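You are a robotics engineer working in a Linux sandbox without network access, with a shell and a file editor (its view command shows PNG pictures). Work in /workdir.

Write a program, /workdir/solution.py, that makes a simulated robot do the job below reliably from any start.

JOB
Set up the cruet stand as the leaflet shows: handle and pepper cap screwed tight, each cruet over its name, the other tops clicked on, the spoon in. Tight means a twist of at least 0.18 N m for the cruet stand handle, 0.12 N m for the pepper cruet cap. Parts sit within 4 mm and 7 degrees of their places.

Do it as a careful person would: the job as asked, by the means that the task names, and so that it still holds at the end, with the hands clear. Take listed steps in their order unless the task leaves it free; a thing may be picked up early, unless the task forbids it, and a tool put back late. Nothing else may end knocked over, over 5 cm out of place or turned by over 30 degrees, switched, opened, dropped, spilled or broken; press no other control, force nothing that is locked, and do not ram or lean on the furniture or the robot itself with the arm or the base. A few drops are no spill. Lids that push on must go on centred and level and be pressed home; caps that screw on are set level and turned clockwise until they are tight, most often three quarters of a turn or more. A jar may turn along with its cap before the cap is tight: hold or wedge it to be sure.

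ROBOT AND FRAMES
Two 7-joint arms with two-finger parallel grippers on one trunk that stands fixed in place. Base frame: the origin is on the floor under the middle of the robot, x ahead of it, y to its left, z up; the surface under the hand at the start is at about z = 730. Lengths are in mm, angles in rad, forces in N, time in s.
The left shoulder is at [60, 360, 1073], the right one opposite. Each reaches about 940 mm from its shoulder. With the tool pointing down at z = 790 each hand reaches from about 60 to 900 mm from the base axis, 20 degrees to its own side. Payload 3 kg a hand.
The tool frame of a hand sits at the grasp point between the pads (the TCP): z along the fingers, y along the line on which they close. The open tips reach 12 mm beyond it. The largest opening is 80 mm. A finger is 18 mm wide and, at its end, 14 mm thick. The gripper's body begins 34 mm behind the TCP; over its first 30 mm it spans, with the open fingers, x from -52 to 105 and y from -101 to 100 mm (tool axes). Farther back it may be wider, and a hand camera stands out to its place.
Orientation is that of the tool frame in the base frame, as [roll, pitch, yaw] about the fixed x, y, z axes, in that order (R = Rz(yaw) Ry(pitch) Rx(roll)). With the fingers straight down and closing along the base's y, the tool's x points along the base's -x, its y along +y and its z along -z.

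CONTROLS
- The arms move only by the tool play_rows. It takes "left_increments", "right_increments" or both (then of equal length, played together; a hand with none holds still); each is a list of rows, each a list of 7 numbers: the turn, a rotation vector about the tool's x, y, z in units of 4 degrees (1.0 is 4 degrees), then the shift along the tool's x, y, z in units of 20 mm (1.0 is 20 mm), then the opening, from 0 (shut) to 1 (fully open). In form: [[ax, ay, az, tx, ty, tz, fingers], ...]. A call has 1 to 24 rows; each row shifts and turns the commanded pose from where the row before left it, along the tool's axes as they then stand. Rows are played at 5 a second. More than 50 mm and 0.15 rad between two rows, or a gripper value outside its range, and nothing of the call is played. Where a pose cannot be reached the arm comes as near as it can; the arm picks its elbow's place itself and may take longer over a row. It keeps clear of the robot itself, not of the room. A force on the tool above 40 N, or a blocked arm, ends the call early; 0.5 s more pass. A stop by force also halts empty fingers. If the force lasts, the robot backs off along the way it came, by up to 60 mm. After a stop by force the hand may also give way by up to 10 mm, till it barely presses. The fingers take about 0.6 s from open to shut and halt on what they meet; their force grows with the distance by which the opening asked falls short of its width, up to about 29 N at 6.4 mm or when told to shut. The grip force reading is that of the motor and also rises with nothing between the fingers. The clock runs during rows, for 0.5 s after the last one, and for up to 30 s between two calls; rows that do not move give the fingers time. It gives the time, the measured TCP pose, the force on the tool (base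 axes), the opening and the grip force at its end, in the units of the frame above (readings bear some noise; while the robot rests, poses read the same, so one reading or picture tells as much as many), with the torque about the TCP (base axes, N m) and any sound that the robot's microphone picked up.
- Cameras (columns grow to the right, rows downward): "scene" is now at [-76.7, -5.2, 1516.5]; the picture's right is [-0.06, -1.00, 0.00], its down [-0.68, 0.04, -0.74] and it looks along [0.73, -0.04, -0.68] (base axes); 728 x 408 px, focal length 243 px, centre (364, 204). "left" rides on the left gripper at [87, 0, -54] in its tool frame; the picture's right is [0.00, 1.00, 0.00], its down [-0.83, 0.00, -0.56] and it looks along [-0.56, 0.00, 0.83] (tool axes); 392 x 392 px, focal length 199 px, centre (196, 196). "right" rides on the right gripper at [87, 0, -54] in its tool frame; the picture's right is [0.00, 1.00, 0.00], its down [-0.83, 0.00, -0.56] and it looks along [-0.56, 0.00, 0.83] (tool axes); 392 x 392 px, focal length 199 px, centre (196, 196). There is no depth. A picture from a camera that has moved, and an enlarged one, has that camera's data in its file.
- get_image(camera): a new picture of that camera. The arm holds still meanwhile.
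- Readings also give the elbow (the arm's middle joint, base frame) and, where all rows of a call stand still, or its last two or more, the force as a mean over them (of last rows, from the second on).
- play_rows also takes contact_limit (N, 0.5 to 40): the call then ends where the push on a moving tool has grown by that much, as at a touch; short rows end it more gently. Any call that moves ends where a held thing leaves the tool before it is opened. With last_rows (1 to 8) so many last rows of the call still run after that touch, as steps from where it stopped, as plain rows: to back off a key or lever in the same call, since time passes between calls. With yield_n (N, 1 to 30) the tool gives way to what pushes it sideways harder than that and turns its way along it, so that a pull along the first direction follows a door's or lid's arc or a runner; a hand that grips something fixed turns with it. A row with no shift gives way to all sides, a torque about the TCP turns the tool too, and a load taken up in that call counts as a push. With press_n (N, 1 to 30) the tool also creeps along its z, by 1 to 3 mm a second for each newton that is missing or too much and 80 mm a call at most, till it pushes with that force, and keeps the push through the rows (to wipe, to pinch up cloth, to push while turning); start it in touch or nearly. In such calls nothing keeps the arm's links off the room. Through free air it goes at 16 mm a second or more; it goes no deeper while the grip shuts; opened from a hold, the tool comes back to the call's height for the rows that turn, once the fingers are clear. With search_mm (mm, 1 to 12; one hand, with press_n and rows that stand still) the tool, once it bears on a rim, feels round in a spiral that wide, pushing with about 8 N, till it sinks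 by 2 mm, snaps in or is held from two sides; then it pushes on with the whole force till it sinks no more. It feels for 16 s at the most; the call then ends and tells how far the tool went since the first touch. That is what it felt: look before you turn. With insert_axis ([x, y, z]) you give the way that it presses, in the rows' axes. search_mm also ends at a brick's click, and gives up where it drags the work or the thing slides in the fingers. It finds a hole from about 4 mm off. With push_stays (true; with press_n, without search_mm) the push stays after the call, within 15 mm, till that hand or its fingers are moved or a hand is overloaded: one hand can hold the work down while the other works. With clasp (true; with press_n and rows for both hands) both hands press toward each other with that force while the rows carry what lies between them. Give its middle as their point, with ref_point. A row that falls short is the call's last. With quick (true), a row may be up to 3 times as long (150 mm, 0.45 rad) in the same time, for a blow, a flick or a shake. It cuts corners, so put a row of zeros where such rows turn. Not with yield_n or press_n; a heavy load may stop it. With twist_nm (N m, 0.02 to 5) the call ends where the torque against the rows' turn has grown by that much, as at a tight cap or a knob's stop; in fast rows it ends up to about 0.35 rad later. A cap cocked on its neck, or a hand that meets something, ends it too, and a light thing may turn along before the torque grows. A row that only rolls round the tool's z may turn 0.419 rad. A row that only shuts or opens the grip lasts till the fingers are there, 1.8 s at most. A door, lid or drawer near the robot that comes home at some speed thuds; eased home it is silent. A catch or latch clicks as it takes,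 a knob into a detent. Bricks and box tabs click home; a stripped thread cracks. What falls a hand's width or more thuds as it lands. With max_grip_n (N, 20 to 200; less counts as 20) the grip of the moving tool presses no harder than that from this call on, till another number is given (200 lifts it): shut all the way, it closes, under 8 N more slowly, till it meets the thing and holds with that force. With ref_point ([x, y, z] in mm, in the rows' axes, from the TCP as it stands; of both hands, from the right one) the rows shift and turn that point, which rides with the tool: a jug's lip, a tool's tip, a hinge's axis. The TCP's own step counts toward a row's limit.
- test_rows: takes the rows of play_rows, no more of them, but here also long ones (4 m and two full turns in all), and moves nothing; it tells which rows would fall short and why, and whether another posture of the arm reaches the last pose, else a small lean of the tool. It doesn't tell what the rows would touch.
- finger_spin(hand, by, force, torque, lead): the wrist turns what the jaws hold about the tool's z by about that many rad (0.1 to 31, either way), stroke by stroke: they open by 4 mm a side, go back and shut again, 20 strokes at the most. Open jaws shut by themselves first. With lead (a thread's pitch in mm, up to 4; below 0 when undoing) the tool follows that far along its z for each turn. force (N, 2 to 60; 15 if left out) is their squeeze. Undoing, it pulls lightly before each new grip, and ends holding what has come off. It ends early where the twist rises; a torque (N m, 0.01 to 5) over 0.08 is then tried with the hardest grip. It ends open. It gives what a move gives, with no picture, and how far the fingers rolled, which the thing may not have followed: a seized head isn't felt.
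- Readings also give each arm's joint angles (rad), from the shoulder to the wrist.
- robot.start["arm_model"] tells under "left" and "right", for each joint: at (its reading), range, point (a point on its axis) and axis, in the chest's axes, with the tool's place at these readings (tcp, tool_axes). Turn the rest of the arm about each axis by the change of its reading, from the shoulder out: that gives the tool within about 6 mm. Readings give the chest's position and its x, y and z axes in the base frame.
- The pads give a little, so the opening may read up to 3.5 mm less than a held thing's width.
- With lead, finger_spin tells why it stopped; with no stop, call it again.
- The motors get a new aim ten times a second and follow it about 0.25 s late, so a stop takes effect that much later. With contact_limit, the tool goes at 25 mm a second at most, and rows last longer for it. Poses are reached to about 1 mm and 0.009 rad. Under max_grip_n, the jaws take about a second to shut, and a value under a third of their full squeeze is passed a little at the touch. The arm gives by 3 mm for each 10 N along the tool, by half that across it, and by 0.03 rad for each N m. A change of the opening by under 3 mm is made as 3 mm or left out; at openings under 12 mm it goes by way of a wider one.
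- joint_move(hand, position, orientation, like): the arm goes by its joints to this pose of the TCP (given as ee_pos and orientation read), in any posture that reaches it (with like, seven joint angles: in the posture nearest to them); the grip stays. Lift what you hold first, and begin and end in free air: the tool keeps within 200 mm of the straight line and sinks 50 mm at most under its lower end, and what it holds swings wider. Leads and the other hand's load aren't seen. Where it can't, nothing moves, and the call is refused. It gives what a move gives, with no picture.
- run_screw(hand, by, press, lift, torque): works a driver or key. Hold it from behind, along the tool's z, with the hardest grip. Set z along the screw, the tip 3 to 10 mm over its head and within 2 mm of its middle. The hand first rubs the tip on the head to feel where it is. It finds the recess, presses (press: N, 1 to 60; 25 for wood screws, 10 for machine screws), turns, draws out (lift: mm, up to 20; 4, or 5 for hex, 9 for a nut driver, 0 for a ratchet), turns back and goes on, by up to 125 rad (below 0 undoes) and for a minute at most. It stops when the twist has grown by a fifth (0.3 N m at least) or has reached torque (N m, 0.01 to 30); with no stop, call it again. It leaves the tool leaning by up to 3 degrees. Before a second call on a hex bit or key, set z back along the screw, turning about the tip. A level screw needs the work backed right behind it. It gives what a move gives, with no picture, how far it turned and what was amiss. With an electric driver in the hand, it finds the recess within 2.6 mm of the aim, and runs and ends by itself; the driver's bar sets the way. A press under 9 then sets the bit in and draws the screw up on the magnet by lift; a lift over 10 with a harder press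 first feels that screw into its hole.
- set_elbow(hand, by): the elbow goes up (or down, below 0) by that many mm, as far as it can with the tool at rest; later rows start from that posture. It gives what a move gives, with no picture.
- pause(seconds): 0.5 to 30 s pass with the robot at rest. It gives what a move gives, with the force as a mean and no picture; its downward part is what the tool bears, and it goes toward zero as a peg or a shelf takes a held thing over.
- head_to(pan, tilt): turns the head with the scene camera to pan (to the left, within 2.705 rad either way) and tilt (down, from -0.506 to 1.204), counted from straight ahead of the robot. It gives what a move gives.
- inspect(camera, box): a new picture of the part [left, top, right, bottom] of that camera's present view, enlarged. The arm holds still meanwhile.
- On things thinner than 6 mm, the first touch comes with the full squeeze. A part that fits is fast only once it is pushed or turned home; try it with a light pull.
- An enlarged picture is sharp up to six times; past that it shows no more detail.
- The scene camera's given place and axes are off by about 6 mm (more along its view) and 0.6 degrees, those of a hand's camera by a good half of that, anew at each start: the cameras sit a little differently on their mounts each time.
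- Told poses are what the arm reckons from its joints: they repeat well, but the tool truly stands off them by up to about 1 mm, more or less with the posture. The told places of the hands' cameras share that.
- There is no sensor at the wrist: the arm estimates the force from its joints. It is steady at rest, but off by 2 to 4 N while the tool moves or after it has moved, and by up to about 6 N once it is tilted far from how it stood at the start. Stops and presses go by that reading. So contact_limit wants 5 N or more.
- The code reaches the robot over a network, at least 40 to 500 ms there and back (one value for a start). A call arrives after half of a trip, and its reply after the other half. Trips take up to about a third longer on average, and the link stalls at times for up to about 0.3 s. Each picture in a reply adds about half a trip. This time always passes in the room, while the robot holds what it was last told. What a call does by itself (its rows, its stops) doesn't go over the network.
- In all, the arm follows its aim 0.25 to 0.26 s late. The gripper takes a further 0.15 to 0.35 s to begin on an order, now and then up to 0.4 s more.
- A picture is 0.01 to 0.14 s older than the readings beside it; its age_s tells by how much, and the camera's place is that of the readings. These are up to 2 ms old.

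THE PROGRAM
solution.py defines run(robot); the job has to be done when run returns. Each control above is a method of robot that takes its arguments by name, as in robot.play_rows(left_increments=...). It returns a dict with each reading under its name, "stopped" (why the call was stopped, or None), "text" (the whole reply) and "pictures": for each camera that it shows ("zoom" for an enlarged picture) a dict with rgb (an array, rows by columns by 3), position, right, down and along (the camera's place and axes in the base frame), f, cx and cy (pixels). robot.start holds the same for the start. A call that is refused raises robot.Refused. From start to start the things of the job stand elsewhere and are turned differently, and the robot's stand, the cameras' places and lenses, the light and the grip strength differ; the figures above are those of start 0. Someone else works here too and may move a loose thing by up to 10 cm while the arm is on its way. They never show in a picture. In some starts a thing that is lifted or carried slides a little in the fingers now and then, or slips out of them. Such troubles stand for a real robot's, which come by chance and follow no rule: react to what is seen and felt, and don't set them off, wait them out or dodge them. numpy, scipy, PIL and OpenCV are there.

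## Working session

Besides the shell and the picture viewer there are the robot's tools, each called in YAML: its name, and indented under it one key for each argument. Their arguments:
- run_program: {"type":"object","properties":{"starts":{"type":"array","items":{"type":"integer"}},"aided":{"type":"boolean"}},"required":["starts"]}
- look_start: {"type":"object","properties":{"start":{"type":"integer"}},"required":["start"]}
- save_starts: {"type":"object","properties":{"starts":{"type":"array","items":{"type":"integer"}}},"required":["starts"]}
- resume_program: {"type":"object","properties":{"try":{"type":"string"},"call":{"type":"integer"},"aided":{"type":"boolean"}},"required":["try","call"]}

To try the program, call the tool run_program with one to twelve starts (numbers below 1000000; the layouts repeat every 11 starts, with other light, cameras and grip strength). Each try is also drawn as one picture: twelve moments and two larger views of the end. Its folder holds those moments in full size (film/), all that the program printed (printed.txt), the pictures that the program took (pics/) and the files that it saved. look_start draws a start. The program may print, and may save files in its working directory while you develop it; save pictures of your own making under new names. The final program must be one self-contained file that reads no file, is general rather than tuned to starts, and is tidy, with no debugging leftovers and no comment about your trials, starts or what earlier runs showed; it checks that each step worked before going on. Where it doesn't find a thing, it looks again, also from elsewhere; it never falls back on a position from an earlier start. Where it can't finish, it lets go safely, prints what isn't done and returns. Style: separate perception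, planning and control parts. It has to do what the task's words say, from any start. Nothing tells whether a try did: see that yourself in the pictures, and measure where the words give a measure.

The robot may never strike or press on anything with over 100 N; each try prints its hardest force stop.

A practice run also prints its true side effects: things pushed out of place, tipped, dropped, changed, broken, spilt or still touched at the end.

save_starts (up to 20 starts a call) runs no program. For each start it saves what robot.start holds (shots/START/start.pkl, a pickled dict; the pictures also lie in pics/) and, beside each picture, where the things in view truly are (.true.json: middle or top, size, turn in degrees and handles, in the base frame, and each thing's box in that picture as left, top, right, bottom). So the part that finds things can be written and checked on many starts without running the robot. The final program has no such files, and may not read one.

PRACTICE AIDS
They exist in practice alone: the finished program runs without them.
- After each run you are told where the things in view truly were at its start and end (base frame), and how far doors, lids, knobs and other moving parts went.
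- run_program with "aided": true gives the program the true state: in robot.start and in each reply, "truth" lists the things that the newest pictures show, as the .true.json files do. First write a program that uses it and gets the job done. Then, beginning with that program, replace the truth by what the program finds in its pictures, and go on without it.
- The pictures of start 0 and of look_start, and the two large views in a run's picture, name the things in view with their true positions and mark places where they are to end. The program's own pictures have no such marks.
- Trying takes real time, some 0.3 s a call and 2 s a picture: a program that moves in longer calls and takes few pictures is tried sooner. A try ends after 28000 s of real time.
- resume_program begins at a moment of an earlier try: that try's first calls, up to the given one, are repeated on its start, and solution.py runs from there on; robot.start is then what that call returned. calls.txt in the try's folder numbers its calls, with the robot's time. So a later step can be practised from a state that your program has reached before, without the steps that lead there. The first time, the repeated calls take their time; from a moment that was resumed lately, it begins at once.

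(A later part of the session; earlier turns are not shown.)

```bash
cd /workdir && cat src/c_*.py
```

```text
# =============================================================================
# Perception
# =============================================================================

CREAM_LEVEL = np.array([215.0, 208.0, 190.0])
# How the hues look once the cream name disc reads CREAM_LEVEL: the mean and the spread of the
# logarithms of red over green and of green over blue.  Steel stands for all greys.
HUES = [(YELLOW, 0.18, 0.08, 1.20, 0.30), (YELLOW, 0.12, 0.08, 0.72, 0.13),
        (RED, 1.10, 0.35, 0.09, 0.09), (RED, 0.42, 0.15, 0.11, 0.07),
        (STEEL, 0.03, 0.06, 0.11, 0.085), (BLUE, -0.22, 0.15, -0.47, 0.18),
        (WOOD, 0.25, 0.06, 0.38, 0.06), (WOOD, 0.42, 0.09, 0.52, 0.09),
        (BAIZE, -0.37, 0.13, 0.28, 0.08)]


def colour_shares(rgb):
    """How well each pixel goes with each colour; greys are told apart by their brightness."""
    r, g, b = np.moveaxis(np.log(rgb + np.float32(12)), -1, 0)
    shares = np.zeros((CLEAR + 1,) + r.shape, np.float32)
    for colour, warm, warm_spread, yellow, yellow_spread in HUES:
        off = ((r - g - warm) / warm_spread) ** 2 + ((g - b - yellow) / yellow_spread) ** 2
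        shares[colour] += (1 + off / 6) ** -4
    shares /= shares.sum(0)
    light = (r + g + b) / 3
    shares[BLACK] = shares[STEEL] * np.interp(light, (2.75, 3.15, 4.6, 5.1), (0, 1, 1, 0))
    shares[[STEEL, CREAM]] = shares[STEEL] * np.interp(light, (3.7, 4.5), (0, 1))
    return np.moveaxis(shares, 0, -1)


def sample(image, pixels):
    flat = pixels.reshape(-1, pixels.shape[-2], 2).astype(np.float32) - 0.5
    found = cv2.remap(image, flat, None, cv2.INTER_LINEAR, borderMode=cv2.BORDER_REPLICATE)
    return found.reshape(pixels.shape[:-1] + image.shape[2:])


def told_pose(picture):
    axes = np.stack([picture["right"], picture["down"], picture["along"]], 1)
    return pose_of(Rotation.from_matrix(axes).as_matrix(), picture["position"])


class Camera:
    """A hand's camera: its told place on the tool, how far that is off, and its colour gains."""

    def __init__(self, picture, tool):
        self.mount = inverse(tool) @ told_pose(picture)
        self.f, self.size = picture["f"], len(picture["rgb"])
        self.error, self.gain = np.eye(4), np.ones(3, np.float32)


Edges = namedtuple("Edges", "point normal offset weight length")


class View:
    """One picture of a hand's camera."""

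    def __init__(self, camera, picture, tool, opening, load=None):
        self.camera, self.tool, self.riders = camera, tool, gripper_bodies(tool, opening)
        if load:
            self.riders.append(Body(load.shape, tool @ load.pose))
        self.told, self.f = told_pose(picture), picture["f"]
        self.centre = np.array([picture["cx"], picture["cy"]])
        self.rgb = cv2.GaussianBlur(np.asarray(picture["rgb"], np.float32), None, 0.7)
        self.size, self.shares, self.masks = np.array(self.rgb.shape[1::-1]), None, {}

    @property
    def pose(self):
        return self.told @ self.camera.error

    def project(self, points):
        """The pixels of points, and how many pixels a millimetre takes there."""
        local = carry(inverse(self.pose), points)
        scale = self.f / np.maximum(local[..., 2:], 1)
        return local[..., :2] * scale + self.centre, scale[..., 0]

    def shows(self, points, border=3):
        pixels, _ = self.project(points)
        return ((pixels > border) & (pixels < self.size - border)).all(-1)

    def meets(self, body, rays, limit, margin):
        eye = carry(inverse(body.pose), self.pose[:3, 3])
        return body.shape.blocks(eye, rays @ body.pose[:3, :3], limit, margin)

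    def colour_map(self, bodies):
        """The colours' shares, all zero beyond the picture and where known things are."""
        if self.shares is None:
            self.shares = (colour_shares(self.rgb * self.camera.gain) * 255).astype(np.uint8)
            self.shares[..., CLEAR] = 255
        cells = np.stack(np.meshgrid(*(np.arange(2, n, 4) for n in self.size)), -1)
        rays = unit(np.dstack([(cells - self.centre) / self.f, np.ones(cells.shape[:2])]))
        rays, free = rays.reshape(-1, 3) @ self.pose[:3, :3].T, True
        for body in self.riders + bodies:
            key = body.shape, body.pose.tobytes()
            if key not in self.masks:
                self.masks[key] = self.meets(body, rays, np.inf, 1.0)
            free = free & ~self.masks[key]
        free = cv2.resize(free.reshape(cells.shape[:2]).astype(np.uint8), tuple(self.size))
        return np.pad(self.shares * free[..., None], ((1, 1), (1, 1), (0, 0)))

    def visible_outline(self, body, bodies):
        lines = body.shape.outline(carry(inverse(body.pose), self.pose[:3, 3]), body.pose[2, :3])
        points = carry(body.pose, lines.point)
        rays = points - self.pose[:3, 3]
        seen = self.shows(points)
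        for other in [rider for rider in self.riders if rider.shape is not body.shape] + bodies:
            seen &= ~self.meets(other, unit(rays), np.linalg.norm(rays, axis=1) - 2.5, 0.7)
        return selected(lines, seen)

    def edges(self, lines, pose, reach):
        """For each outline point, the best edge in the picture within a reach of it."""
        points, normals = carry(pose, lines.point), lines.outward @ pose[:3, :3].T
        pixels, scale = self.project(points)
        across = (self.project(points + normals)[0] - pixels)[:, None]
        pixel = 1 / scale[:, None]
        step = np.maximum(reach / 12, 0.35 * pixel)
        offsets = step * np.arange(-13, 14)
        fine, wide = np.maximum(step, 0.8 * pixel), np.maximum(step + 1.7 * pixel, 0.7)
        inner, before, after, outer = sample(self.rgb, pixels[:, None] + across * np.stack(
            [offsets + side for side in (-wide, -fine, fine, wide)])[..., None]) * self.camera.gain
        slope = np.linalg.norm(after - before, axis=-1)
        contrast = np.linalg.norm(outer - inner, axis=-1) / (30 + (outer + inner).mean(-1) / 2)
        rows = np.arange(len(points))
        within, without = colour_shares(np.stack([inner, outer]))[:, rows, :, lines.inside].swapaxes(0, 1)
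        plain = lines.inside[:, None] == CLEAR
        agreement = np.where(plain, 0.8, 0.1 + 0.3 * within + 0.6 * np.maximum(within - without, 0))
        merit = (agreement * contrast ** 2 / (contrast ** 2 + 0.15 ** 2))[:, 1:-1]
        merit *= (slope[:, 1:-1] >= slope[:, :-2]) & (slope[:, 1:-1] > slope[:, 2:])
        best = (merit * np.exp(-(offsets[:, 1:-1] / (reach + pixel)) ** 2)).argmax(1)
        a, b, c = (slope[rows, best + k] for k in range(3))
        peak = np.clip((a - c) / (2 * (a + c - 2 * b) - 1e-6), -0.5, 0.5)
        return Edges(points, normals, step[:, 0] * (best - 12 + peak), merit[rows, best],
                     lines.length * np.where(plain[:, 0], 0.35, 1))

    def noise(self, point):
        """How far an edge near a point may lie off for the picture's own reasons."""
        return 0.15 + (0.5 + 0.0012 * self.f) / self.project(point)[1]


def twist_rows(edges, about):
    """How edges move along their normals for a shift (mm) and a turn (degrees) about a point."""
    return np.hstack([edges.normal, np.radians(np.cross(edges.point - about, edges.normal))])


def twisted(twist, about):
    size = np.linalg.norm(twist[3:])
    return shift(twist[:3]) @ turn(twist[3:] / (size + 1e-12), size, about)


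def trust(edges, residual, tolerance):
    return edges.weight * edges.length / (1 + (residual / tolerance) ** 2) ** 2


Fit = namedtuple("Fit", "pose support seen")
LOOSE = (20, 20, 20, 25, 25, 25)
LEVEL = (20, 20, 1e-3, 1e-4, 1e-4, 25)
IN_HAND, SLIDING = (0.8, 0.7, 0.8, 0.4, 0.8, 0.4), (3, 0.7, 3, 0.7, 5, 0.7)
SEATED, UNSURE = (0.6, 0.6, 0.3, 0.5, 0.5, 0.5), (1.5, 1.5, 2, 2, 2, 2)
FAR, NEAR = (6, 4, 2.5, 1.5, 1), (2.5, 1.5, 1)
NOTHING = Fit(None, 0, 0)
LEAST_SUPPORT, STAND_SUPPORT = 0.2, 0.32
FLOORS = np.array([0, 6, 12, 17])


def fit(body, views, bodies, spread=LOOSE, reaches=FAR, axes=np.eye(3), about=None):
    """Moves a body till its outline lies on the pictures' edges.

    `spread` tells how far it may shift along and turn about the given axes.  The result's
    support is the part of the visible outline that has an edge; `seen` is that outline's length.
    """
    shape, pose = body
    about = carry(pose, shape.centre) if about is None else about
    prior = np.zeros((8, 7))
    prior[:6, :6] = np.kron(np.eye(2), axes.T) / np.reshape(spread, (6, 1))
    prior[6, 6] = 1 / shape.vagueness
    prior[7, 3:6] = pose[:3, 2] * 10 * shape.is_round
    state, support, seen = np.zeros(7), 0, 0
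    for reach in reaches:
        found = [(view, view.visible_outline(Body(shape, pose), bodies)) for view in views
                 if view.shows(about, -shape.radius * view.project(about)[1])]
        found = [(view.edges(lines, pose, reach), view.noise(about))
                 for view, lines in found if len(lines.point)]
        if not found:
            return Fit(body.pose, 0, 0)
        edges = joined([edges for edges, _ in found])
        noise = np.concatenate([np.full(len(e.point), noise) for e, noise in found])
        rows = np.hstack([twist_rows(edges, about + state[:3]), np.ones((len(noise), 1))])
        change = np.append(np.zeros(6), state[6])
        for _ in range(5):
            weight = trust(edges, edges.offset - rows @ change, 0.6 * reach + noise) / noise ** 2 / 10
            known = np.append(state[:6], 0)
            change = np.linalg.solve(rows.T * weight @ rows + prior.T @ prior,
                                     rows.T * weight @ edges.offset - prior.T @ prior @ known)
        pose = twisted(change[:6], about + state[:3]) @ pose
        state, seen = known + change, edges.length.sum()
        support = trust(edges, edges.offset - rows @ change, 3 * noise).sum() / seen
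    return Fit(pose, support, seen)


def rough_places(part, views, bodies, region, floors, count):
    """The poses at rest within a region that match the pictures' colours best."""
    shape, grain, maps = part.shape, part.grain, [view.colour_map(bodies) for view in views]

    def read(k, pixels, moves, colour):
        """The shares of a colour and whether they are known, for each move of the pixels."""
        column, row = (np.clip(np.add.outer(*(np.clip(v[..., i], -9e3, 9e3).astype(np.int16)
                                              for v in (moves + 1, pixels + 0.5))),
                               0, maps[k].shape[1 - i] - 1) for i in (0, 1))
        index = (row.astype(np.int32) * maps[k].shape[1] + column) * (CLEAR + 1)
        return maps[k].take(index + np.int32(colour)), maps[k].take(index + CLEAR) > 0

    def scores(group, turns):
        middle, gain, looks = group.mean(0), 0, np.zeros((len(group), len(turns)))
        for k, view in enumerate(views):
            if view.shows(middle, -shape.radius * view.project(middle)[1]):
                toward = unit(view.pose[:3, 3] - middle)
                points, outward, colours = map(
                    np.array, zip(*(shape.rough_outline(toward @ r, r[2]) for r in turns)))
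                (inside, known_in), (outside, known_out) = (read(k, view.project(
                    middle + (points + side * grain * outward - part.anchor) @ turns.swapaxes(1, 2)
                )[0], view.project(group)[0] - view.project(middle)[0], colours)
                    for side in (-1.6, 2.2))
                known = known_in & known_out
                gain += (known * (inside.astype(np.int16) - outside)).mean(-1) / 255
                looks += known.mean(-1)
        return gain / (looks + 0.5)

    grid = np.stack(np.meshgrid(*(np.arange(a, b, 2.0 * grain) for a, b in zip(*region)), [0]), -1)
    found = []
    for tilt in part.tilts:
        steps = 1 if shape.is_round and tilt % 180 == 0 else int(np.clip(1.6 * shape.radius, 24, 96))
        turns = (turn(UP, np.arange(steps) * 360 / steps) @ turn(X, tilt))[:, :3, :3]
        height = -((shape.points - part.anchor) @ turns[0, 2]).min()
        anchors = np.concatenate([grid.reshape(-1, 3) + (floor + height) * UP for floor in floors])
        if grain == 1:
            votes, looks = np.sum([read(k, np.zeros(2), view.project(anchors)[0], part.colour)
                                   for k, view in enumerate(views)], 0)
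            votes = votes / 255 / (looks + 0.3)
            anchors = anchors[np.argsort(-votes)[:min((votes > 0.35).sum(), 8000)]]
        cells = anchors[:, :2] // (40 * np.sqrt(grain)) @ (1, 1000)
        for cell in np.unique(cells):
            group = anchors[cells == cell]
            table = scores(group, turns)
            i, j = np.unravel_index(np.argsort(-table, None)[:40], table.shape)
            found += zip(table[i, j], pose_of(turns[j], group[i] - turns[j] @ part.anchor))
    kept = []
    for score, pose in sorted(found, key=lambda entry: -entry[0]):
        if len(kept) == count or score < max([0.02] + [0.5 * best for best, _ in kept]):
            break
        if all(apart(shape, pose, other) > 10 * grain for _, other in kept):
            kept.append((score, pose))
    return [pose for _, pose in kept]


def apart(shape, a, b):
    """How far the ends of a shape's axis lie from each other in two poses."""
    ends = [(0, 0, 0), 2 * shape.centre * UP]
    return np.linalg.norm(carry(a, ends) - carry(b, ends), axis=1).max()


def gap(body, bodies):
    """The least distance from a body to the others; below zero where it reaches into them."""
    points = carry(body.pose, body.shape.points)
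    return min((shape.distance(carry(inverse(pose), points)).min() for shape, pose in bodies),
               default=np.inf)


def fit_resting(part, pose, views, bodies, board, reaches=FAR):
    """Fits a part as it usually rests on the ground, or freely if that explains clearly more."""
    shape, ground = part.shape, [Body(BOARD, board), Body(TABLE, board)]
    free = fit(Body(shape, pose), views, bodies, LOOSE, reaches)
    fits = [free._replace(support=free.support * 0.8 - 0.01 * abs(
        gap(Body(shape, free.pose), bodies + ground)))]
    for start in (free.pose, pose):
        axis, centre = start[:3, 2], carry(start, shape.centre)
        tilt = min(part.tilts, key=lambda usual: abs(usual - angle_between(axis, UP)))
        level = turn(UP, heading(np.cross(UP, axis) if tilt % 180 else start[:3, 0])) @ turn(X, tilt)
        level = lowered(shape, placed(level, centre - carry(level, shape.centre)),
                        floor_under(centre, board))
        rest = fit(Body(shape, level), views, bodies, LEVEL, reaches[1:])
        if gap(Body(shape, rest.pose), bodies + ground) > -2:
            fits.append(rest._replace(support=rest.support * (1 if tilt == part.tilts[0] else 0.9)))
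            if rest.support > fits[0].support:
                break
    return max(fits, key=merit)


def floor_under(point, board):
    """The height of the board's or the table's top at a point."""
    on_board = (np.abs(carry(inverse(board), point)[:2]) < BOARD.solids[0].half[:2]).all()
    return board[2, 3] + BOARD_THICKNESS * on_board


def merit(found):
    return found.support * found.seen ** 0.3


def balance(camera, view, base):
    """Sets a camera's colour gains from the cream name disc."""
    _, i, j = NAMES["mustard cruet"]
    ring = Turned.spun([12, PLATE], np.arange(40) * np.pi / 20) + (i * PITCH, j * PITCH, 0)
    camera.gain = (CREAM_LEVEL / np.percentile(
        sample(view.rgb, view.project(carry(base, ring))[0]), 65, 0)).astype(np.float32)


def calibrate(camera, views, base):
    """Fits a camera's mount and the base's pose to pictures of the names from several sides.

    Gives the base's pose, and whether all the pictures agree with it.
    """
    prior = np.diag(1 / np.array([50, 50, 6, 1e-4, 1e-4, 20, 4, 4, 4, 0.5, 0.5, 0.5]) ** 2)
    camera.error, state = np.eye(4), np.zeros(12)
    for reach in (12, 8, 5, 3, 2, 1.5, 1):
        found, rows = [], []
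        for view in views:
            lines = view.visible_outline(Body(BASE, base), [])
            found.append(view.edges(selected(lines, lines.inside != STEEL), base, reach))
            rows.append(np.hstack([twist_rows(found[-1], base[:3, 3]), -twist_rows(
                found[-1], view.pose[:3, 3]) @ np.kron(np.eye(2), view.pose[:3, :3])]))
        edges, rows, change = joined(found), np.vstack(rows), np.zeros(12)
        for _ in range(4):
            weight = trust(edges, edges.offset - rows @ change, reach + 0.5) / 2
            change = np.linalg.solve(rows.T * weight @ rows + prior,
                                     rows.T * weight @ edges.offset - prior @ state)
        base = twisted(change[:6], base[:3, 3]) @ base
        camera.error, state = camera.error @ twisted(change[6:], np.zeros(3)), state + change
    fits = [fit(Body(BASE, base), [view], [], LEVEL, FAR) for view in views]
    return base, all(apart(BASE, one.pose, base) < 3 and one.support > 0.3 for one in fits)


def find_large(name, views, bodies, region, floor):
    """The best fit of the base, the board or the leaflet, which all stand level."""
    part = PARTS[name]
    return max((fit(Body(part.shape, pose), views, bodies, LEVEL, (20, 10) * (part.grain > 1) + FAR)
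                for pose in rough_places(part, views, bodies, region, [floor], 3)),
               key=merit, default=NOTHING)


def square(centre, reach):
    return centre[:2] - reach, centre[:2] + reach


# grip: the part's pose in the tool frame.  taken: that pose when it was gripped, or last slid.
Held = namedtuple("Held", "name hand width grip taken")


class Scene:
    """What is known of where the things are."""

    def __init__(self):
        self.parts, self.poses, self.held = dict(PARTS), {}, None
        self.on_stand, self.supports = ["base"], {}

    def body(self, name):
        return Body(self.parts[name].shape, self.poses[name])

    def centre(self, name):
        return carry(self.poses[name], self.parts[name].shape.centre)

    def load(self, hand):
        """What a hand holds, in its tool frame."""
        held = self.held
        return Body(self.parts[held.name].shape, held.grip) if held and held.hand == hand else None

    def loose(self):
        return [name for name in self.poses if self.parts[name].host and name not in self.on_stand]

    def fixed(self, *shapes):
        return [Body(shape, self.poses["board"]) for shape in shapes if "board" in self.poses]

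    def things(self, *without):
        """Everything that rests on the board or the table."""
        without += ("board", self.held and self.held.name)
        return self.fixed(HOLDERS) + [self.body(name) for name in self.poses if name not in without]

    def obstacles(self, *without):
        return self.things(*without) + self.fixed(BOARD, TABLE)

    def seat(self, name):
        part = self.parts[name]
        return self.poses[part.host] @ part.seat

    def hold(self, name, hand, width, grip):
        self.held = Held(name, hand, width, grip, grip)

    def drop(self, tool):
        """Notes that the held part has left the hand, and so lies somewhere below."""
        name, pose = self.held.name, tool @ self.held.grip
        floor = floor_under(pose[:3, 3], self.poses["board"])
        self.poses[name], self.held = lowered(self.parts[name].shape, pose, floor), None

    def uncap(self):
        """Notes that the hand holds the pepper cap alone, and that its cruet has to be looked for."""
        name, held = "pepper cruet", self.held
        self.parts[name] = PARTS[name]
        self.poses["pepper cap"] = self.seat("pepper cap")
        self.hold("pepper cap", held.hand, held.width, held.grip @ PARTS["pepper cap"].seat)
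        del self.poses[name]

    def move_stand(self, pose):
        change = pose @ inverse(self.poses["base"])
        self.poses.update({name: change @ self.poses[name] for name in self.on_stand})

    def refit_board(self, views):
        board = self.poses["board"]
        self.poses["board"] = fit(assembled(board, self.fixed(BOARD, HOLDERS)), views, [], LEVEL).pose

    def standing(self, name):
        """An upright thing as it stands on the ground; the base comes with all that is on it."""
        names = self.on_stand if name == "base" else [name]
        shape, pose = assembled(self.poses[name], map(self.body, names)) if names[1:] else self.body(name)
        floor = floor_under(pose[:3, 3], self.poses["board"])
        return Body(shape, raised(pose, floor - pose[2, 3])), self.things(*names)

    def track(self, name, views):
        """Fits an upright thing near its last place, and tells whether the last picture shows it there.

        Seen from the side, its height is left a little free: there an arm's own error shows most.
        """
        body, bodies = self.standing(name)
        steep = unit(views[-1].pose[:3, 3] - self.centre(name))[2]
        found = fit(body, views, bodies, (*LEVEL[:2], 2.3 - 2 * steep ** 2, *LEVEL[3:]))
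        last = fit(Body(body.shape, found.pose), views[-1:], bodies, UNSURE, NEAR)
        moved = apart(body.shape, found.pose, body.pose) > 5
        if (found.support < (STAND_SUPPORT if moved else LEAST_SUPPORT)
                or last.support < LEAST_SUPPORT and last.seen > 0.6 * found.seen / len(views)):
            return False
        if name == "base":
            self.move_stand(found.pose)
        self.poses[name] = found.pose
        return True

    def find_stand(self, views):
        """Searches round the stand's last place for it."""
        (shape, base), bodies = self.standing("base")
        part = PARTS["base"]._replace(shape=shape, grain=2)
        starts = rough_places(part, views, bodies, square(base[:3, 3], 180), [base[2, 3]], 4)
        found = max((fit(Body(shape, pose), views, bodies, LEVEL, (10,) + FAR)
                     for pose in [base, *starts]), key=merit)
        if found.support > STAND_SUPPORT:
            self.move_stand(found.pose)
        return found.support > STAND_SUPPORT

    def find(self, name, views, region, leaning=False):
        """Searches a region for a loose part, and tells whether it is there."""
        part, board, bodies = self.parts[name], self.poses["board"], self.things(name)
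        searched = part._replace(tilts=part.tilts + (30, 60, 110) * leaning)
        starts = rough_places(searched, views, bodies, region, board[2, 3] + FLOORS, 5)
        if name in self.poses:
            starts.append(self.poses[name])
        found = max((fit_resting(part, pose, views, bodies, board) for pose in starts),
                    key=merit, default=NOTHING)
        if found.support > LEAST_SUPPORT:
            self.poses[name], self.supports[name] = found.pose, found.support
        return found.support > LEAST_SUPPORT

    def still_there(self, name, views):
        """Whether a loose part shows as well as it did, unless the pictures hardly show its place."""
        found = fit(self.body(name), views, self.things(name), LEVEL, NEAR)
        return (found.seen < 5 * self.parts[name].shape.radius
                or found.support > 0.6 * self.supports.get(name, 0.4))

    def refit(self, name, views):
        """Refines a loose part's pose, and tells whether the last picture still shows it there."""
        part, bodies = self.parts[name], self.things(name)
        last = fit(self.body(name), views[-1:], bodies, LEVEL)
        if (last.support < max(LEAST_SUPPORT, 0.5 * self.supports.get(name, 0))
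                or apart(part.shape, last.pose, self.poses[name]) > 6):
            return False
        self.poses[name] = fit_resting(part, last.pose, views, bodies, self.poses["board"]).pose
        return True

    def track_host(self, name, views):
        """Fits a part that is to take another one, and tells whether it is still there."""
        there = self.track("base" if name in self.on_stand else name, views)
        if there and name in self.on_stand[1:]:
            self.poses[name] = fit(Body(self.parts[name].shape, self.seat(name)), views,
                                   self.things(name), SEATED, NEAR).pose
        return there

    def is_seated(self, name, views, tolerance):
        """Fits a part at its seat, and tells whether it sits there."""
        shape, seat = self.parts[name].shape, self.seat(name)
        found = fit(Body(shape, seat), views, self.things(name), UNSURE)
        there = found.support > LEAST_SUPPORT
        seated = there and apart(shape, found.pose, seat) < tolerance + 4 * shape.vagueness
        self.poses[name] = seat if seated else found.pose if there else self.poses[name]
        return seated

    def notice_strays(self, views):
        """Takes those parts off the stand's list that clearly show somewhere else."""
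        for name in self.on_stand[1:]:
            shape, pose = body = self.body(name)
            there = fit(body, views, self.things(name), UNSURE)
            if there.support < 0.25 and there.seen > 3 * shape.radius:
                if (self.find(name, views, square(pose[:3, 3], 200), leaning=True)
                        and self.supports[name] > 0.35 and apart(shape, pose, self.poses[name]) > 15):
                    self.on_stand.remove(name)
                else:
                    self.poses[name] = pose

    def refit_held(self, view):
        """Fits the held part to a picture; it counts as having slid only on clear evidence."""
        held, tool = self.held, view.tool
        shape, down = self.parts[held.name].shape, -UP + tool[2, 1] * tool[:3, 1]

        def fitted(slide, spread):
            return fit(Body(shape, shift(slide * down) @ tool @ held.taken), [view], [], spread, FAR,
                       tool[:3, :3], tool[:3, 3])

        best = firm = fitted(0, IN_HAND)
        for slide in range(0, 40, 8):
            found = fitted(slide, SLIDING)
            if found.support > max(LEAST_SUPPORT, (1.3 if slide else 1.15) * best.support):
                best = found
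            if best.support > 0.8 * self.supports.get(held.name, 0.4):
                break
        if best.support > LEAST_SUPPORT:
            grip = inverse(tool) @ best.pose
            self.held = held._replace(grip=grip, taken=held.taken if best is firm else grip)
        self.poses[held.name] = tool @ self.held.grip
        return best
```

```bash
cd /workdir && cat src/d_*.py
```

```text
# =============================================================================
# Planning
# =============================================================================

HANDS = {"left": 1, "right": -1}
AMPLE, TIGHT = 12.0, 2.5    # gaps between the robot and other things: plenty, and the least
PLAY = 5.0                  # gap between an open finger and the thing that it takes or leaves
RUN_UP = 50.0               # the open hand comes and goes this far along its fingers
DROPS = (3.0, 10.0)         # how far above the board a thing may be let go: as a rule, and at most
CAP_GRIP, CAP_STROKE = 75.0, 110.0      # the fingers' height on the pepper cruet, and their turn
ARM_RADII = np.array([50, 55, 62, 62, 58, 58, 62])


class Kinematics:
    """The postures of one arm, in closed form for a row of angles of its last joint."""

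    UPPER, FORE, BEND, OFFSET, HAND = 316.0, 384.0, 82.5, 88.0, 207.0

    def __init__(self, start, hand):
        model = start["arm_model"][hand]
        self.shoulder = np.add(start["chest position"], model["point"][0])
        self.limits = np.array(model["range"])
        self.signs = np.where((np.arange(7) % 2 == 0) & (hand == "left"), -1, 1)

    def room(self, joints):
        return np.minimum(joints - self.limits[:, 0], self.limits[:, 1] - joints).min(-1)

    def postures(self, tools, count):
        """Joint angles, room to the joints' limits, wrist, elbow and wrist axis of each."""
        def inner(a, b):
            return dot(a, b)[..., None]

        def swing(a, b, axis):
            return np.arctan2(inner(np.cross(a, b), axis), inner(a, b))

        x, y, z, tcp = (tools[:, None, :3, i] for i in range(4))
        q7 = np.linspace(*self.limits[6], count + 2)[None, 1:-1, None] * self.signs[6]
        side = np.sin(q7) * y - np.cos(q7) * x
        wrist = tcp - self.HAND * z - self.OFFSET * side - self.shoulder
        upper, fore = np.hypot(self.UPPER, self.BEND), np.hypot(self.FORE, self.BEND)
        stretch = (inner(wrist, wrist) - upper ** 2 - fore ** 2) / (2 * upper * fore)
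        q4 = (np.arccos(np.clip(stretch, -1, 1)) + np.arctan2(self.BEND, self.UPPER)
              + np.arctan2(self.BEND, self.FORE))
        along = self.FORE + self.UPPER * np.cos(q4) + self.BEND * np.sin(q4)
        across = self.BEND * np.cos(q4) - self.UPPER * np.sin(q4) - self.BEND
        cosine = along / np.hypot(inner(wrist, z), inner(wrist, side))
        wrist_axis, found = np.cross(side, z), []
        for flip in (1, -1):
            q6 = np.arctan2(inner(wrist, side), inner(wrist, z))
            q6 = (q6 + flip * np.arccos(np.clip(cosine, -1, 1)) + 1.5) % (2 * np.pi) - 1.5
            forearm = np.cos(q6) * z + np.sin(q6) * side
            normal = (wrist - along * forearm) / across
            elbow_axis = np.cross(forearm, normal)
            arm = np.cos(q4) * forearm - np.sin(q4) * normal
            q1, q2 = np.arctan2(arm[..., 1:2], arm[..., :1]), np.arccos(np.clip(arm[..., 2:], -1, 1))
            elbow = self.UPPER * arm + self.BEND * np.cross(elbow_axis, arm)
            for q1, q2 in ((q1, q2), (q1 - np.pi * np.sign(q1), -q2)):
                q3 = swing(np.concatenate([-np.sin(q1), np.cos(q1), 0 * q1], -1), elbow_axis, arm)
                q5 = swing(elbow_axis, wrist_axis, forearm)
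                joints = np.concatenate([q1, q2, q3, q4, q5, q6, q7 + 0 * q1], -1) * self.signs
                room = np.minimum(self.room(joints), q4[..., 0] - 0.55)
                found.append((joints, np.where(np.maximum(stretch, cosine)[..., 0] < 1, room, -1),
                              wrist + self.shoulder, elbow + self.shoulder, wrist_axis))
        return [np.concatenate(field, 1) for field in zip(*found)]

    def best(self, tools, near=None, count=36):
        """The easiest posture for each tool pose: its joints, its room and balls round the arm."""
        tools = np.reshape(tools, (-1, 4, 4))
        joints, room, wrist, elbow, axis = self.postures(tools, count)
        strain = (np.abs(joints) @ [0.2, 0, 0.2, 0, 0.08, 0, 0] - 3 * np.minimum(room, 0.4)
                  - elbow[..., 2] / 500 + 20 * (room < 0.05))
        if near is not None:
            strain += 0.3 * np.abs(joints - near).sum(-1)
        pick = np.arange(len(tools)), strain.argmin(1)
        wrist, elbow, axis = wrist[pick], elbow[pick], axis[pick]
        balls = np.stack([*(tools[:, :3, 3] - back * tools[:, :3, 2] for back in (195, 245)),
                          wrist + 30 * axis, wrist - 30 * axis,
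                          *(wrist + (elbow - wrist) * part for part in (0.2, 0.4, 0.7))], 1)
        return joints[pick], room[pick], balls

    def keeps_posture(self, joints, start, end):
        """Whether the joints can go smoothly along a straight way, and have room at its end."""
        for choices, room in zip(*self.postures(subdivide([start, end], 40, 8), 72)[:2]):
            steps = np.where(room > 0.05, np.abs(choices - joints).max(-1), np.inf)
            if steps.min() > 0.6:
                return False
            joints = choices[(steps - 0.5 * np.minimum(room, 0.4)).argmin()]
        return self.room(joints) > min(0.25, self.best(end)[1][0] - 0.05)


def gripper_points():
    """Points on the shut gripper, the side to which each opens, and the extra room it needs."""
    palm, finger = (np.concatenate([carry(s.place, s.surface(spacing)) for s in shape.solids])
                    for shape, spacing in ((PALM, 15), (FINGER, 6)))
    palm, finger = palm[PALM.distance(palm) > -1], finger[FINGER.distance(finger) > -1]
    side = np.repeat([0, 1, -1], [len(palm), len(finger), len(finger)])
    return np.vstack([palm, finger, finger * (1, -1, 1)]), side, 4.0 * (side == 0)


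HAND_POINTS, HAND_SIDES, HAND_SLACK = gripper_points()


def least_gaps(points, slack, bodies):
    """For each row of points, the least gap to the bodies; the flat ground may come nearer."""
    flat = np.float32(points).reshape(-1, 3)
    slack, columns = np.broadcast_to(slack, points.shape[:-1]).ravel(), flat.T.copy()
    gaps, reach = np.full(len(flat), AMPLE), slack.max() + AMPLE
    low, high = columns.min(1), columns.max(1)
    for shape, pose in bodies:
        corners = carry(pose, shape.corners)
        start, end = corners.min(0) - reach, corners.max(0) + reach
        if (start < high).all() and (end > low).all():
            near = np.flatnonzero((columns[2] < end[2]) & (columns[1] > start[1]) & (
                columns[1] < end[1]) & (columns[0] > start[0]) & (columns[0] < end[0]))
            found = shape.distance(carry(inverse(pose), flat[near])) - slack[near]
            gaps[near] = np.minimum(gaps[near], found + 1.5 * (shape in (BOARD, TABLE)))
    return gaps.reshape(points.shape[:-1]).min(-1)


def hand_gaps(tools, openings, bodies):
    """The least gap between the gripper and the bodies, for each tool pose."""
    halves, gaps = np.broadcast_to(openings, len(tools)) / 2, np.empty(len(tools))
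    for i in range(0, len(tools), 200):
        batch = slice(i, i + 200)
        points = HAND_POINTS + np.multiply.outer(np.outer(halves[batch], HAND_SIDES), Y)
        gaps[batch] = least_gaps(carry(tools[batch], points), HAND_SLACK, bodies)
    return gaps


Grasps = namedtuple("Grasps", "tool width cost")        # the tool's pose in the part's frame
Station = namedtuple("Station", "pose lift")            # a part at rest, and its way up from there
Access = namedtuple("Access", "cost tool joints")       # for each grasp and side, at a station
Move = namedtuple("Move", "name hand width source target station", defaults=(None, None))
STRAIGHT_UP = np.outer([20, 50, 90], UP)


def grasps_of(part):
    """The ways to hold a part between the pads with nothing else of the gripper touching it."""
    found = []
    for low, high, radius in part.bands:
        line = np.outer(np.arange(low, high, 0.25), UP)
        spots = [(0, 3), (0, 7)] + [(0, 9), (4, 8), (-4, 8)] * (high - low < 25)
        heights = np.linspace(low, high, 2 * max(1, round((high - low) / 16)) + 1)[1::2]
        for height, lean, roll, (across, along) in product(heights, range(0, 170, 10), (0, 180), spots):
            tool = shift(0, 0, height) @ pointing(0, lean, roll) @ shift(-across, 0, -along)
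            on_pad = carry(inverse(tool), line)
            touch = 0.25 * ((np.abs(on_pad[:, 0]) < 8.5) & (np.abs(on_pad[:, 2] - 3) < 8.5)).sum()
            if touch >= 4.5:
                found.append((tool, 2 * radius, 5 / touch + 0.04 * np.hypot(across, along - 3)
                              + (0.5 + 1.2 * (40 < lean < 140)) * (roll == 0)
                              + abs(height - part.shape.centre[2] - 10) / 150))
    for roll, along in product((0, 180), (3, 7)) if part.length else ():
        found.append((shift(0, 0, part.length / 2) @ turn(X, 90) @ turn(Y, 90) @ turn(UP, roll)
                      @ shift(0, 0, -along), part.length, 1.5))
    grasps = Grasps(*map(np.array, zip(*found)))
    itself = [Body(part.shape, turn(UP, -part.spins[0]))]
    fitting = hand_gaps(grasps.tool, grasps.width + 2, itself) > 0.3
    for back in (0, 8, 16, 30):
        fitting &= hand_gaps(drawn_back(grasps.tool, back), grasps.width + 2 * PLAY, itself) > 2
    return selected(grasps, fitting)


def seat_station(part, host, post):
    """A part's seat on its host; the way up leads away from the stand's post, under the handle."""
    pose = host @ part.seat
    away = (pose[:3, 3] - post) * (1, 1, 0)
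    aside = 30 * unit(away) * (np.linalg.norm(away) > 10)
    return Station(pose, np.array([part.depth / 2 * UP, (part.depth + 6) * UP, *(
        aside + (part.depth + rise) * UP for rise in (16, 50, 90, 130))]))


def carried_along(part, tool, old, new):
    """The tool pose for the same grasp once a part is known to be at a new pose."""
    spin, period = heading((inverse(new) @ old)[:3, 0]), part.spins[1] - part.spins[0]
    if period >= 90:
        spin = period * round(spin / period)
    return new @ turn(UP, spin) @ inverse(old) @ tool


def from_above(cruet):
    """The right hand's pose on the pepper cap at the start of a stroke."""
    return placed(pointing(70, 0), cruet[:3, 3] + CAP_GRIP * UP)


def side_grip(cruet):
    """The left hand's pose on the body of the lifted pepper cruet."""
    return drawn_back(placed(pointing(-75, 105), carry(cruet, 18 * UP)), 3)


def looking_at(camera, point, attitude, distance, aim=(0, -0.18)):
    """The tool pose that shows a point at a distance, at a place in the picture (focal lengths)."""
    mount = attitude @ camera.mount
    return placed(attitude, point - distance * mount[:3, :3] @ unit([*aim, 1]) - mount[:3, 3])


def calibration_poses(camera, side, point):
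    views = [(-20, 30, 180, 260), (-85, 40, 180, 270), (15, 55, 180, 270),
             (0, 35, 180, 340, (0.6, -0.3)), (0, 35, 180, 340, (-0.6, -0.3)), (-30, 5, 180, 260),
             (-70, 10, 0, 300), (0, 0, 0, 300)]
    return [looking_at(camera, point, pointing(side * azimuth, lean, roll), *rest)
            for azimuth, lean, roll, *rest in views]


def overview_poses(camera, point):
    """Pairs of tool poses that show a point from above, the closest first."""
    for lean, distance in ((32, 330), (42, 360), (50, 420), (20, 360)):
        for middle in (0, 0.25, -0.25):
            yield [looking_at(camera, point, pointing(0, lean, 180), distance, (middle + aside, -0.18))
                   for aside in (-0.25, 0.25)]


def staging(hand, tool):
    """A pose high up and near the robot, where an arm may change its posture."""
    x, y, z = tool[:3, 3]
    return placed(tool, (min(x, 570), HANDS[hand] * max(HANDS[hand] * y, -30), max(z, TABLE_HEIGHT + 370)))


class Planner:
    """Chooses hands, grasps, put-down spots, viewpoints and the ways between them."""

    def __init__(self, start):
        self.arms = {hand: Kinematics(start, hand) for hand in HANDS}
        self.known_grasps, self.shunned = {}, []

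    def grasps(self, part):
        if part.shape not in self.known_grasps:
            self.known_grasps[part.shape] = grasps_of(part)
        return self.known_grasps[part.shape]

    def strain(self, hand, tools, bodies):
        """An arm's cost and joints at tool poses; no cost is higher than out of reach or blocked."""
        joints, room, balls = self.arms[hand].best(tools, count=12)
        gaps = least_gaps(balls, ARM_RADII, bodies)
        cost = 4 * np.maximum(0.4 - room, 0) + 0.05 * (AMPLE - gaps)
        for other, tool in self.shunned:
            alike = np.linalg.norm((tools - tool)[:, :3] * (1, 1, 1, 0.02), axis=(1, 2)) < 0.6
            cost += 3 * alike * (other == hand)
        return np.where((room > 0.1) & (gaps > TIGHT), cost, np.inf), joints

    def access(self, part, grasps, station, bodies, wanted=True):
        """How well each hand can take a part from a station, or leave it there, with each grasp."""
        tools = station.pose @ turn(UP, part.spins) @ grasps.tool[:, None]
        count, tools = tools.shape[:2], tools.reshape(-1, 4, 4)
        widths = np.repeat(grasps.width, count[1])
        gaps = np.where(np.repeat(wanted & (grasps.width > 0), count[1]) & (tools[:, 2, 2] < 0.3)
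                        & (np.abs(tools[:, 2, 1]) < 0.75), AMPLE, 0)
        itself = [Body(part.shape, station.pose)]
        stages = [(back, 0 * UP, []) for back in (0, 15, 32)]
        stages += [(RUN_UP, rise * UP, itself) for rise in (0, 40, 85)]
        stages += [(0, offset, []) for offset in station.lift]
        for back, offset, more in stages:
            live = np.flatnonzero(gaps > TIGHT)
            gaps[live] = np.minimum(gaps[live], hand_gaps(
                shift(offset) @ drawn_back(tools[live], back), widths[live] + 2 * PLAY, bodies + more))
        live, found = np.flatnonzero(gaps > TIGHT), {}
        for hand in HANDS:
            cost, joints = np.full(len(tools), np.inf), np.zeros((len(tools), 7))
            if len(live):
                strain, joints[live] = self.strain(hand, tools[live], bodies)
                above, _ = self.strain(hand, raised(drawn_back(tools[live], RUN_UP), 100), [])
                cost[live] = (6 / gaps[live] + 3 * np.abs(tools[live, 2, 1]) + 0.5 * tools[live, 2, 2]
                              + strain + above / 2)
            found[hand] = Access(*(a.reshape(count + a.shape[1:]) for a in (cost, tools, joints)))
        return found

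    @staticmethod
    def link(name, grasps, source, target, station):
        """The cheapest move with one hand and one grasp between two stations, if there is any."""
        least, move = np.inf, None
        for hand in source:
            a, b = source[hand], target[hand]
            costs = (grasps.cost[:, None, None] + a.cost[:, :, None] + b.cost[:, None]
                     + 0.2 * np.linalg.norm(a.joints[:, :, None] - b.joints[:, None], axis=-1))
            i, j, k = np.unravel_index(costs.argmin(), costs.shape)
            if costs[i, j, k] < least:
                least = costs[i, j, k]
                move = Move(name, hand, grasps.width[i], a.tool[i, j], b.tool[i, k], station)
        return move

    @staticmethod
    def spots(part, board, bodies, liking):
        """Stations on free parts of the board; `liking` scores places."""
        places = carry(board, [(x, y, BOARD_THICKNESS) for x in range(-110, 111, 10)
                               for y in range(-320, 321, 10)])
        room = np.min([shape.distance(carry(inverse(pose), places + 8 * UP))
                       for shape, pose in bodies if shape not in (BOARD, TABLE)], 0)
        for drop, tilt in product(DROPS, part.tilts):
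            if drop > DROPS[0] and not tilt:
                continue
            needed = 12 + (part.shape.radius if tilt else np.hypot(*part.shape.points.T[:2]).max())
            score = np.where(room > needed, np.minimum(room - needed, 50) + liking(places), -np.inf)
            for _ in range(3 if tilt else 6):
                place = places[score.argmax()]
                if not np.isfinite(score.max()):
                    break
                score[np.linalg.norm(places - place, axis=1) < 50] = -np.inf
                for azimuth in range(0, 360, 90 if tilt % 180 else 360):
                    pose = shift(place) @ turn(UP, azimuth) @ turn(X, tilt) @ shift(-part.shape.centre)
                    yield Station(lowered(part.shape, pose, place[2] + drop), STRAIGHT_UP)

    def departure(self, name, scene, bodies):
        """The grasps for a part, and the hands' access to it where it is now."""
        part, pose, held = scene.parts[name], scene.poses[name], scene.held
        grasps = self.grasps(part)
        if held:
            tool = turn(UP, -part.spins[0]) @ inverse(held.grip)
            grasps = joined([grasps, Grasps(tool[None], [held.width], [0])])
            cost = np.append(np.full(len(grasps.cost) - 1, np.inf), 0)[:, None]
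            tools = np.tile(pose @ inverse(held.grip), (len(cost), 1, 1, 1))
            joints = self.arms[held.hand].best(tools[0])[0]
            return grasps, {held.hand: Access(cost, tools, joints[None])}
        others = [body for body in bodies if body.shape not in (BOARD, TABLE, HOLDERS, LEAFLET)]
        rest = gap(Body(part.shape, pose), others)
        free = all(gap(Body(part.shape, raised(pose, rise)), others) > min(rest, 0) - 1.5
                   for rise in (5, 12, 25))
        return grasps, self.access(part, grasps, Station(pose, STRAIGHT_UP), bodies, free)

    def transfer(self, name, scene, stations, ignored=(), at_once=True):
        """The next move that takes a part to one of the stations, at once or by way of a spot."""
        part, bodies = scene.parts[name], scene.obstacles(name, *ignored)
        grasps, source = self.departure(name, scene, bodies)
        usable = np.any([np.isfinite(access.cost).any(1) for access in source.values()], 0)
        if not usable.any():
            return None
        for station in stations * at_once:
            move = self.link(name, grasps, source, self.access(part, grasps, station, bodies, usable),
                             station)
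            if move:
                return move
        target = self.access(part, grasps, stations[0], bodies)
        if not any(np.isfinite(access.cost).any() for access in target.values()):
            return None
        board = scene.poses["board"]
        for spot in self.spots(part, board, bodies,
                               lambda places: -np.abs(places[:, 1]) / 8 - places[:, 0] / 12):
            move = self.link(name, grasps, source, self.access(part, grasps, spot, bodies, usable), spot)
            rest = Station(lowered(part.shape, spot.pose, board[2, 3] + BOARD_THICKNESS), spot.lift)
            if move and self.link(name, grasps, self.access(part, grasps, rest, bodies), target, None):
                return move
        return None

    def clearing(self, name, scene, *places):
        """A move that takes a part to a spot away from some places."""
        def liking(spots):
            distances = np.linalg.norm(spots[:, None] - np.array(places), axis=-1).min(1)
            return np.minimum(distances, 190) - np.abs(spots[:, 1]) / 10 - spots[:, 0] / 4

        spots = list(self.spots(scene.parts[name], scene.poses["board"], scene.obstacles(name), liking))
        return self.transfer(name, scene, spots) if spots else None

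    def next_move(self, name, scene, stations):
        """A move toward the stations, or else one that clears the way for it."""
        move = self.transfer(name, scene, stations)
        if move:
            return move
        places = scene.centre(name), stations[0].pose[:3, 3]
        distances = {other: np.linalg.norm(scene.centre(other) - places, axis=1).min()
                     for other in scene.loose() if other != name}
        near = [other for other in sorted(distances, key=distances.get) if distances[other] < 170]
        for count in range(1, len(near) + 1):
            if self.transfer(name, scene, stations, near[:count]):
                return next(filter(None, (self.clearing(other, scene, *places)
                                          for other in near[count - 1::-1])), None)
        return None

    def hemmed_in(self, scene):
        """The loose parts that will be hard to get at once the stand is built up to their turn."""
        future = copy(scene)
        future.poses = dict(scene.poses)
        for name in [name for name in ORDER if name in future.loose()]:
            bodies = future.obstacles(name)
            if name != "handle" and "handle" in future.poses:
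                bodies.append(Body(PARTS["handle"].shape, future.poses["handle"] @ turn(UP, -35)))
            grasps, source = self.departure(name, future, bodies)
            if sum((grasps.cost[:, None] + access.cost < 5).sum() for access in source.values()) < 3:
                yield name
            if scene.parts[name].host in future.poses:
                future.poses[name] = future.seat(name)

    def open_above(self, pose, scene):
        """Whether the pepper cruet, at a pose, stands where the right hand can turn a cap on it."""
        tools = from_above(pose) @ turn(UP, np.linspace(0, CAP_STROKE, 6))
        return pose[2, 2] > 0.99 and self.workable(
            "right", [*tools, raised(tools[0], 135), raised(tools[-1], 135)], 44,
            scene.obstacles("pepper cruet", "pepper cap")).all()

    def capping_spots(self, scene):
        """Stations for the pepper cruet that are open above, best to the right of the stand."""
        best = scene.centre("base") + (-90, -160, 0)
        spots = self.spots(scene.parts["pepper cruet"], scene.poses["board"],
                           scene.obstacles("pepper cruet"),
                           lambda places: -np.linalg.norm(places - best, axis=1) / 3)
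        return [spot for spot in spots if self.open_above(spot.pose, scene)]

    def meeting(self, grip, bodies):
        """Where the right hand holds the cruet up, and where the left hand then takes its body."""
        for place in ((600, -60, 1010), (540, -60, 1010), (540, -60, 1070), (600, -60, 1090)):
            upper = placed(pointing(60, 0), place)
            lower = side_grip(upper @ grip)
            if self.workable("left", [drawn_back(lower, back) for back in (0, 70, 150)], 70, bodies).all():
                return upper
        return None

    def escape(self, hand, tool, opening, bodies, load, post):
        """The freest way up and away from where a hand is."""
        aside, back = shift(30 * unit((tool[:3, 3] - post) * (1, 1, 0))), drawn_back(tool, RUN_UP)
        ways = [[back, raised(back, 60)]] * (not load) + [[raised(tool, 90)]]
        ways += [[raised(tool, rise), *(aside @ raised(tool, rise + more) for more in (10, 50))]
                 for rise in (5, 20, 46)]
        return max(ways, key=lambda way: np.minimum(6, self.gaps_along(
            hand, subdivide([tool, *way], 6, 8), opening, bodies, load)).min().round())

    def gaps_along(self, hand, tools, opening, bodies, load=None):
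        """The least gap that arm, gripper and load leave to the bodies at each of the tool poses."""
        balls = self.arms[hand].best(tools, count=12)[2]
        gaps = np.minimum(hand_gaps(tools, opening, bodies), least_gaps(balls, ARM_RADII, bodies))
        if load:
            gaps = np.minimum(gaps, least_gaps(
                carry(tools @ load.pose, load.shape.points[::5]), 0, bodies))
        return gaps

    def crossings(self, hand, start, end, opening, bodies, load):
        """Ways up, across and down between two tool poses that keep clear, the lowest first."""
        low = min(start[2, 3], end[2, 3])
        for height in np.arange(low, max(low, TABLE_HEIGHT + 370) + 60, 30):
            way = [raised(pose, max(height - pose[2, 3], 0)) for pose in (start, end)]
            if self.gaps_along(hand, subdivide(way[:1] + way, 20, 8), opening, bodies, load).min() > 9:
                yield way + [end]

    def workable(self, hand, tools, opening, bodies):
        """Which of the tool poses an arm reaches with plenty of room."""
        tools = np.array(tools)
        return np.isfinite(self.strain(hand, tools, bodies)[0]) & (hand_gaps(tools, opening, bodies) > 9)
```

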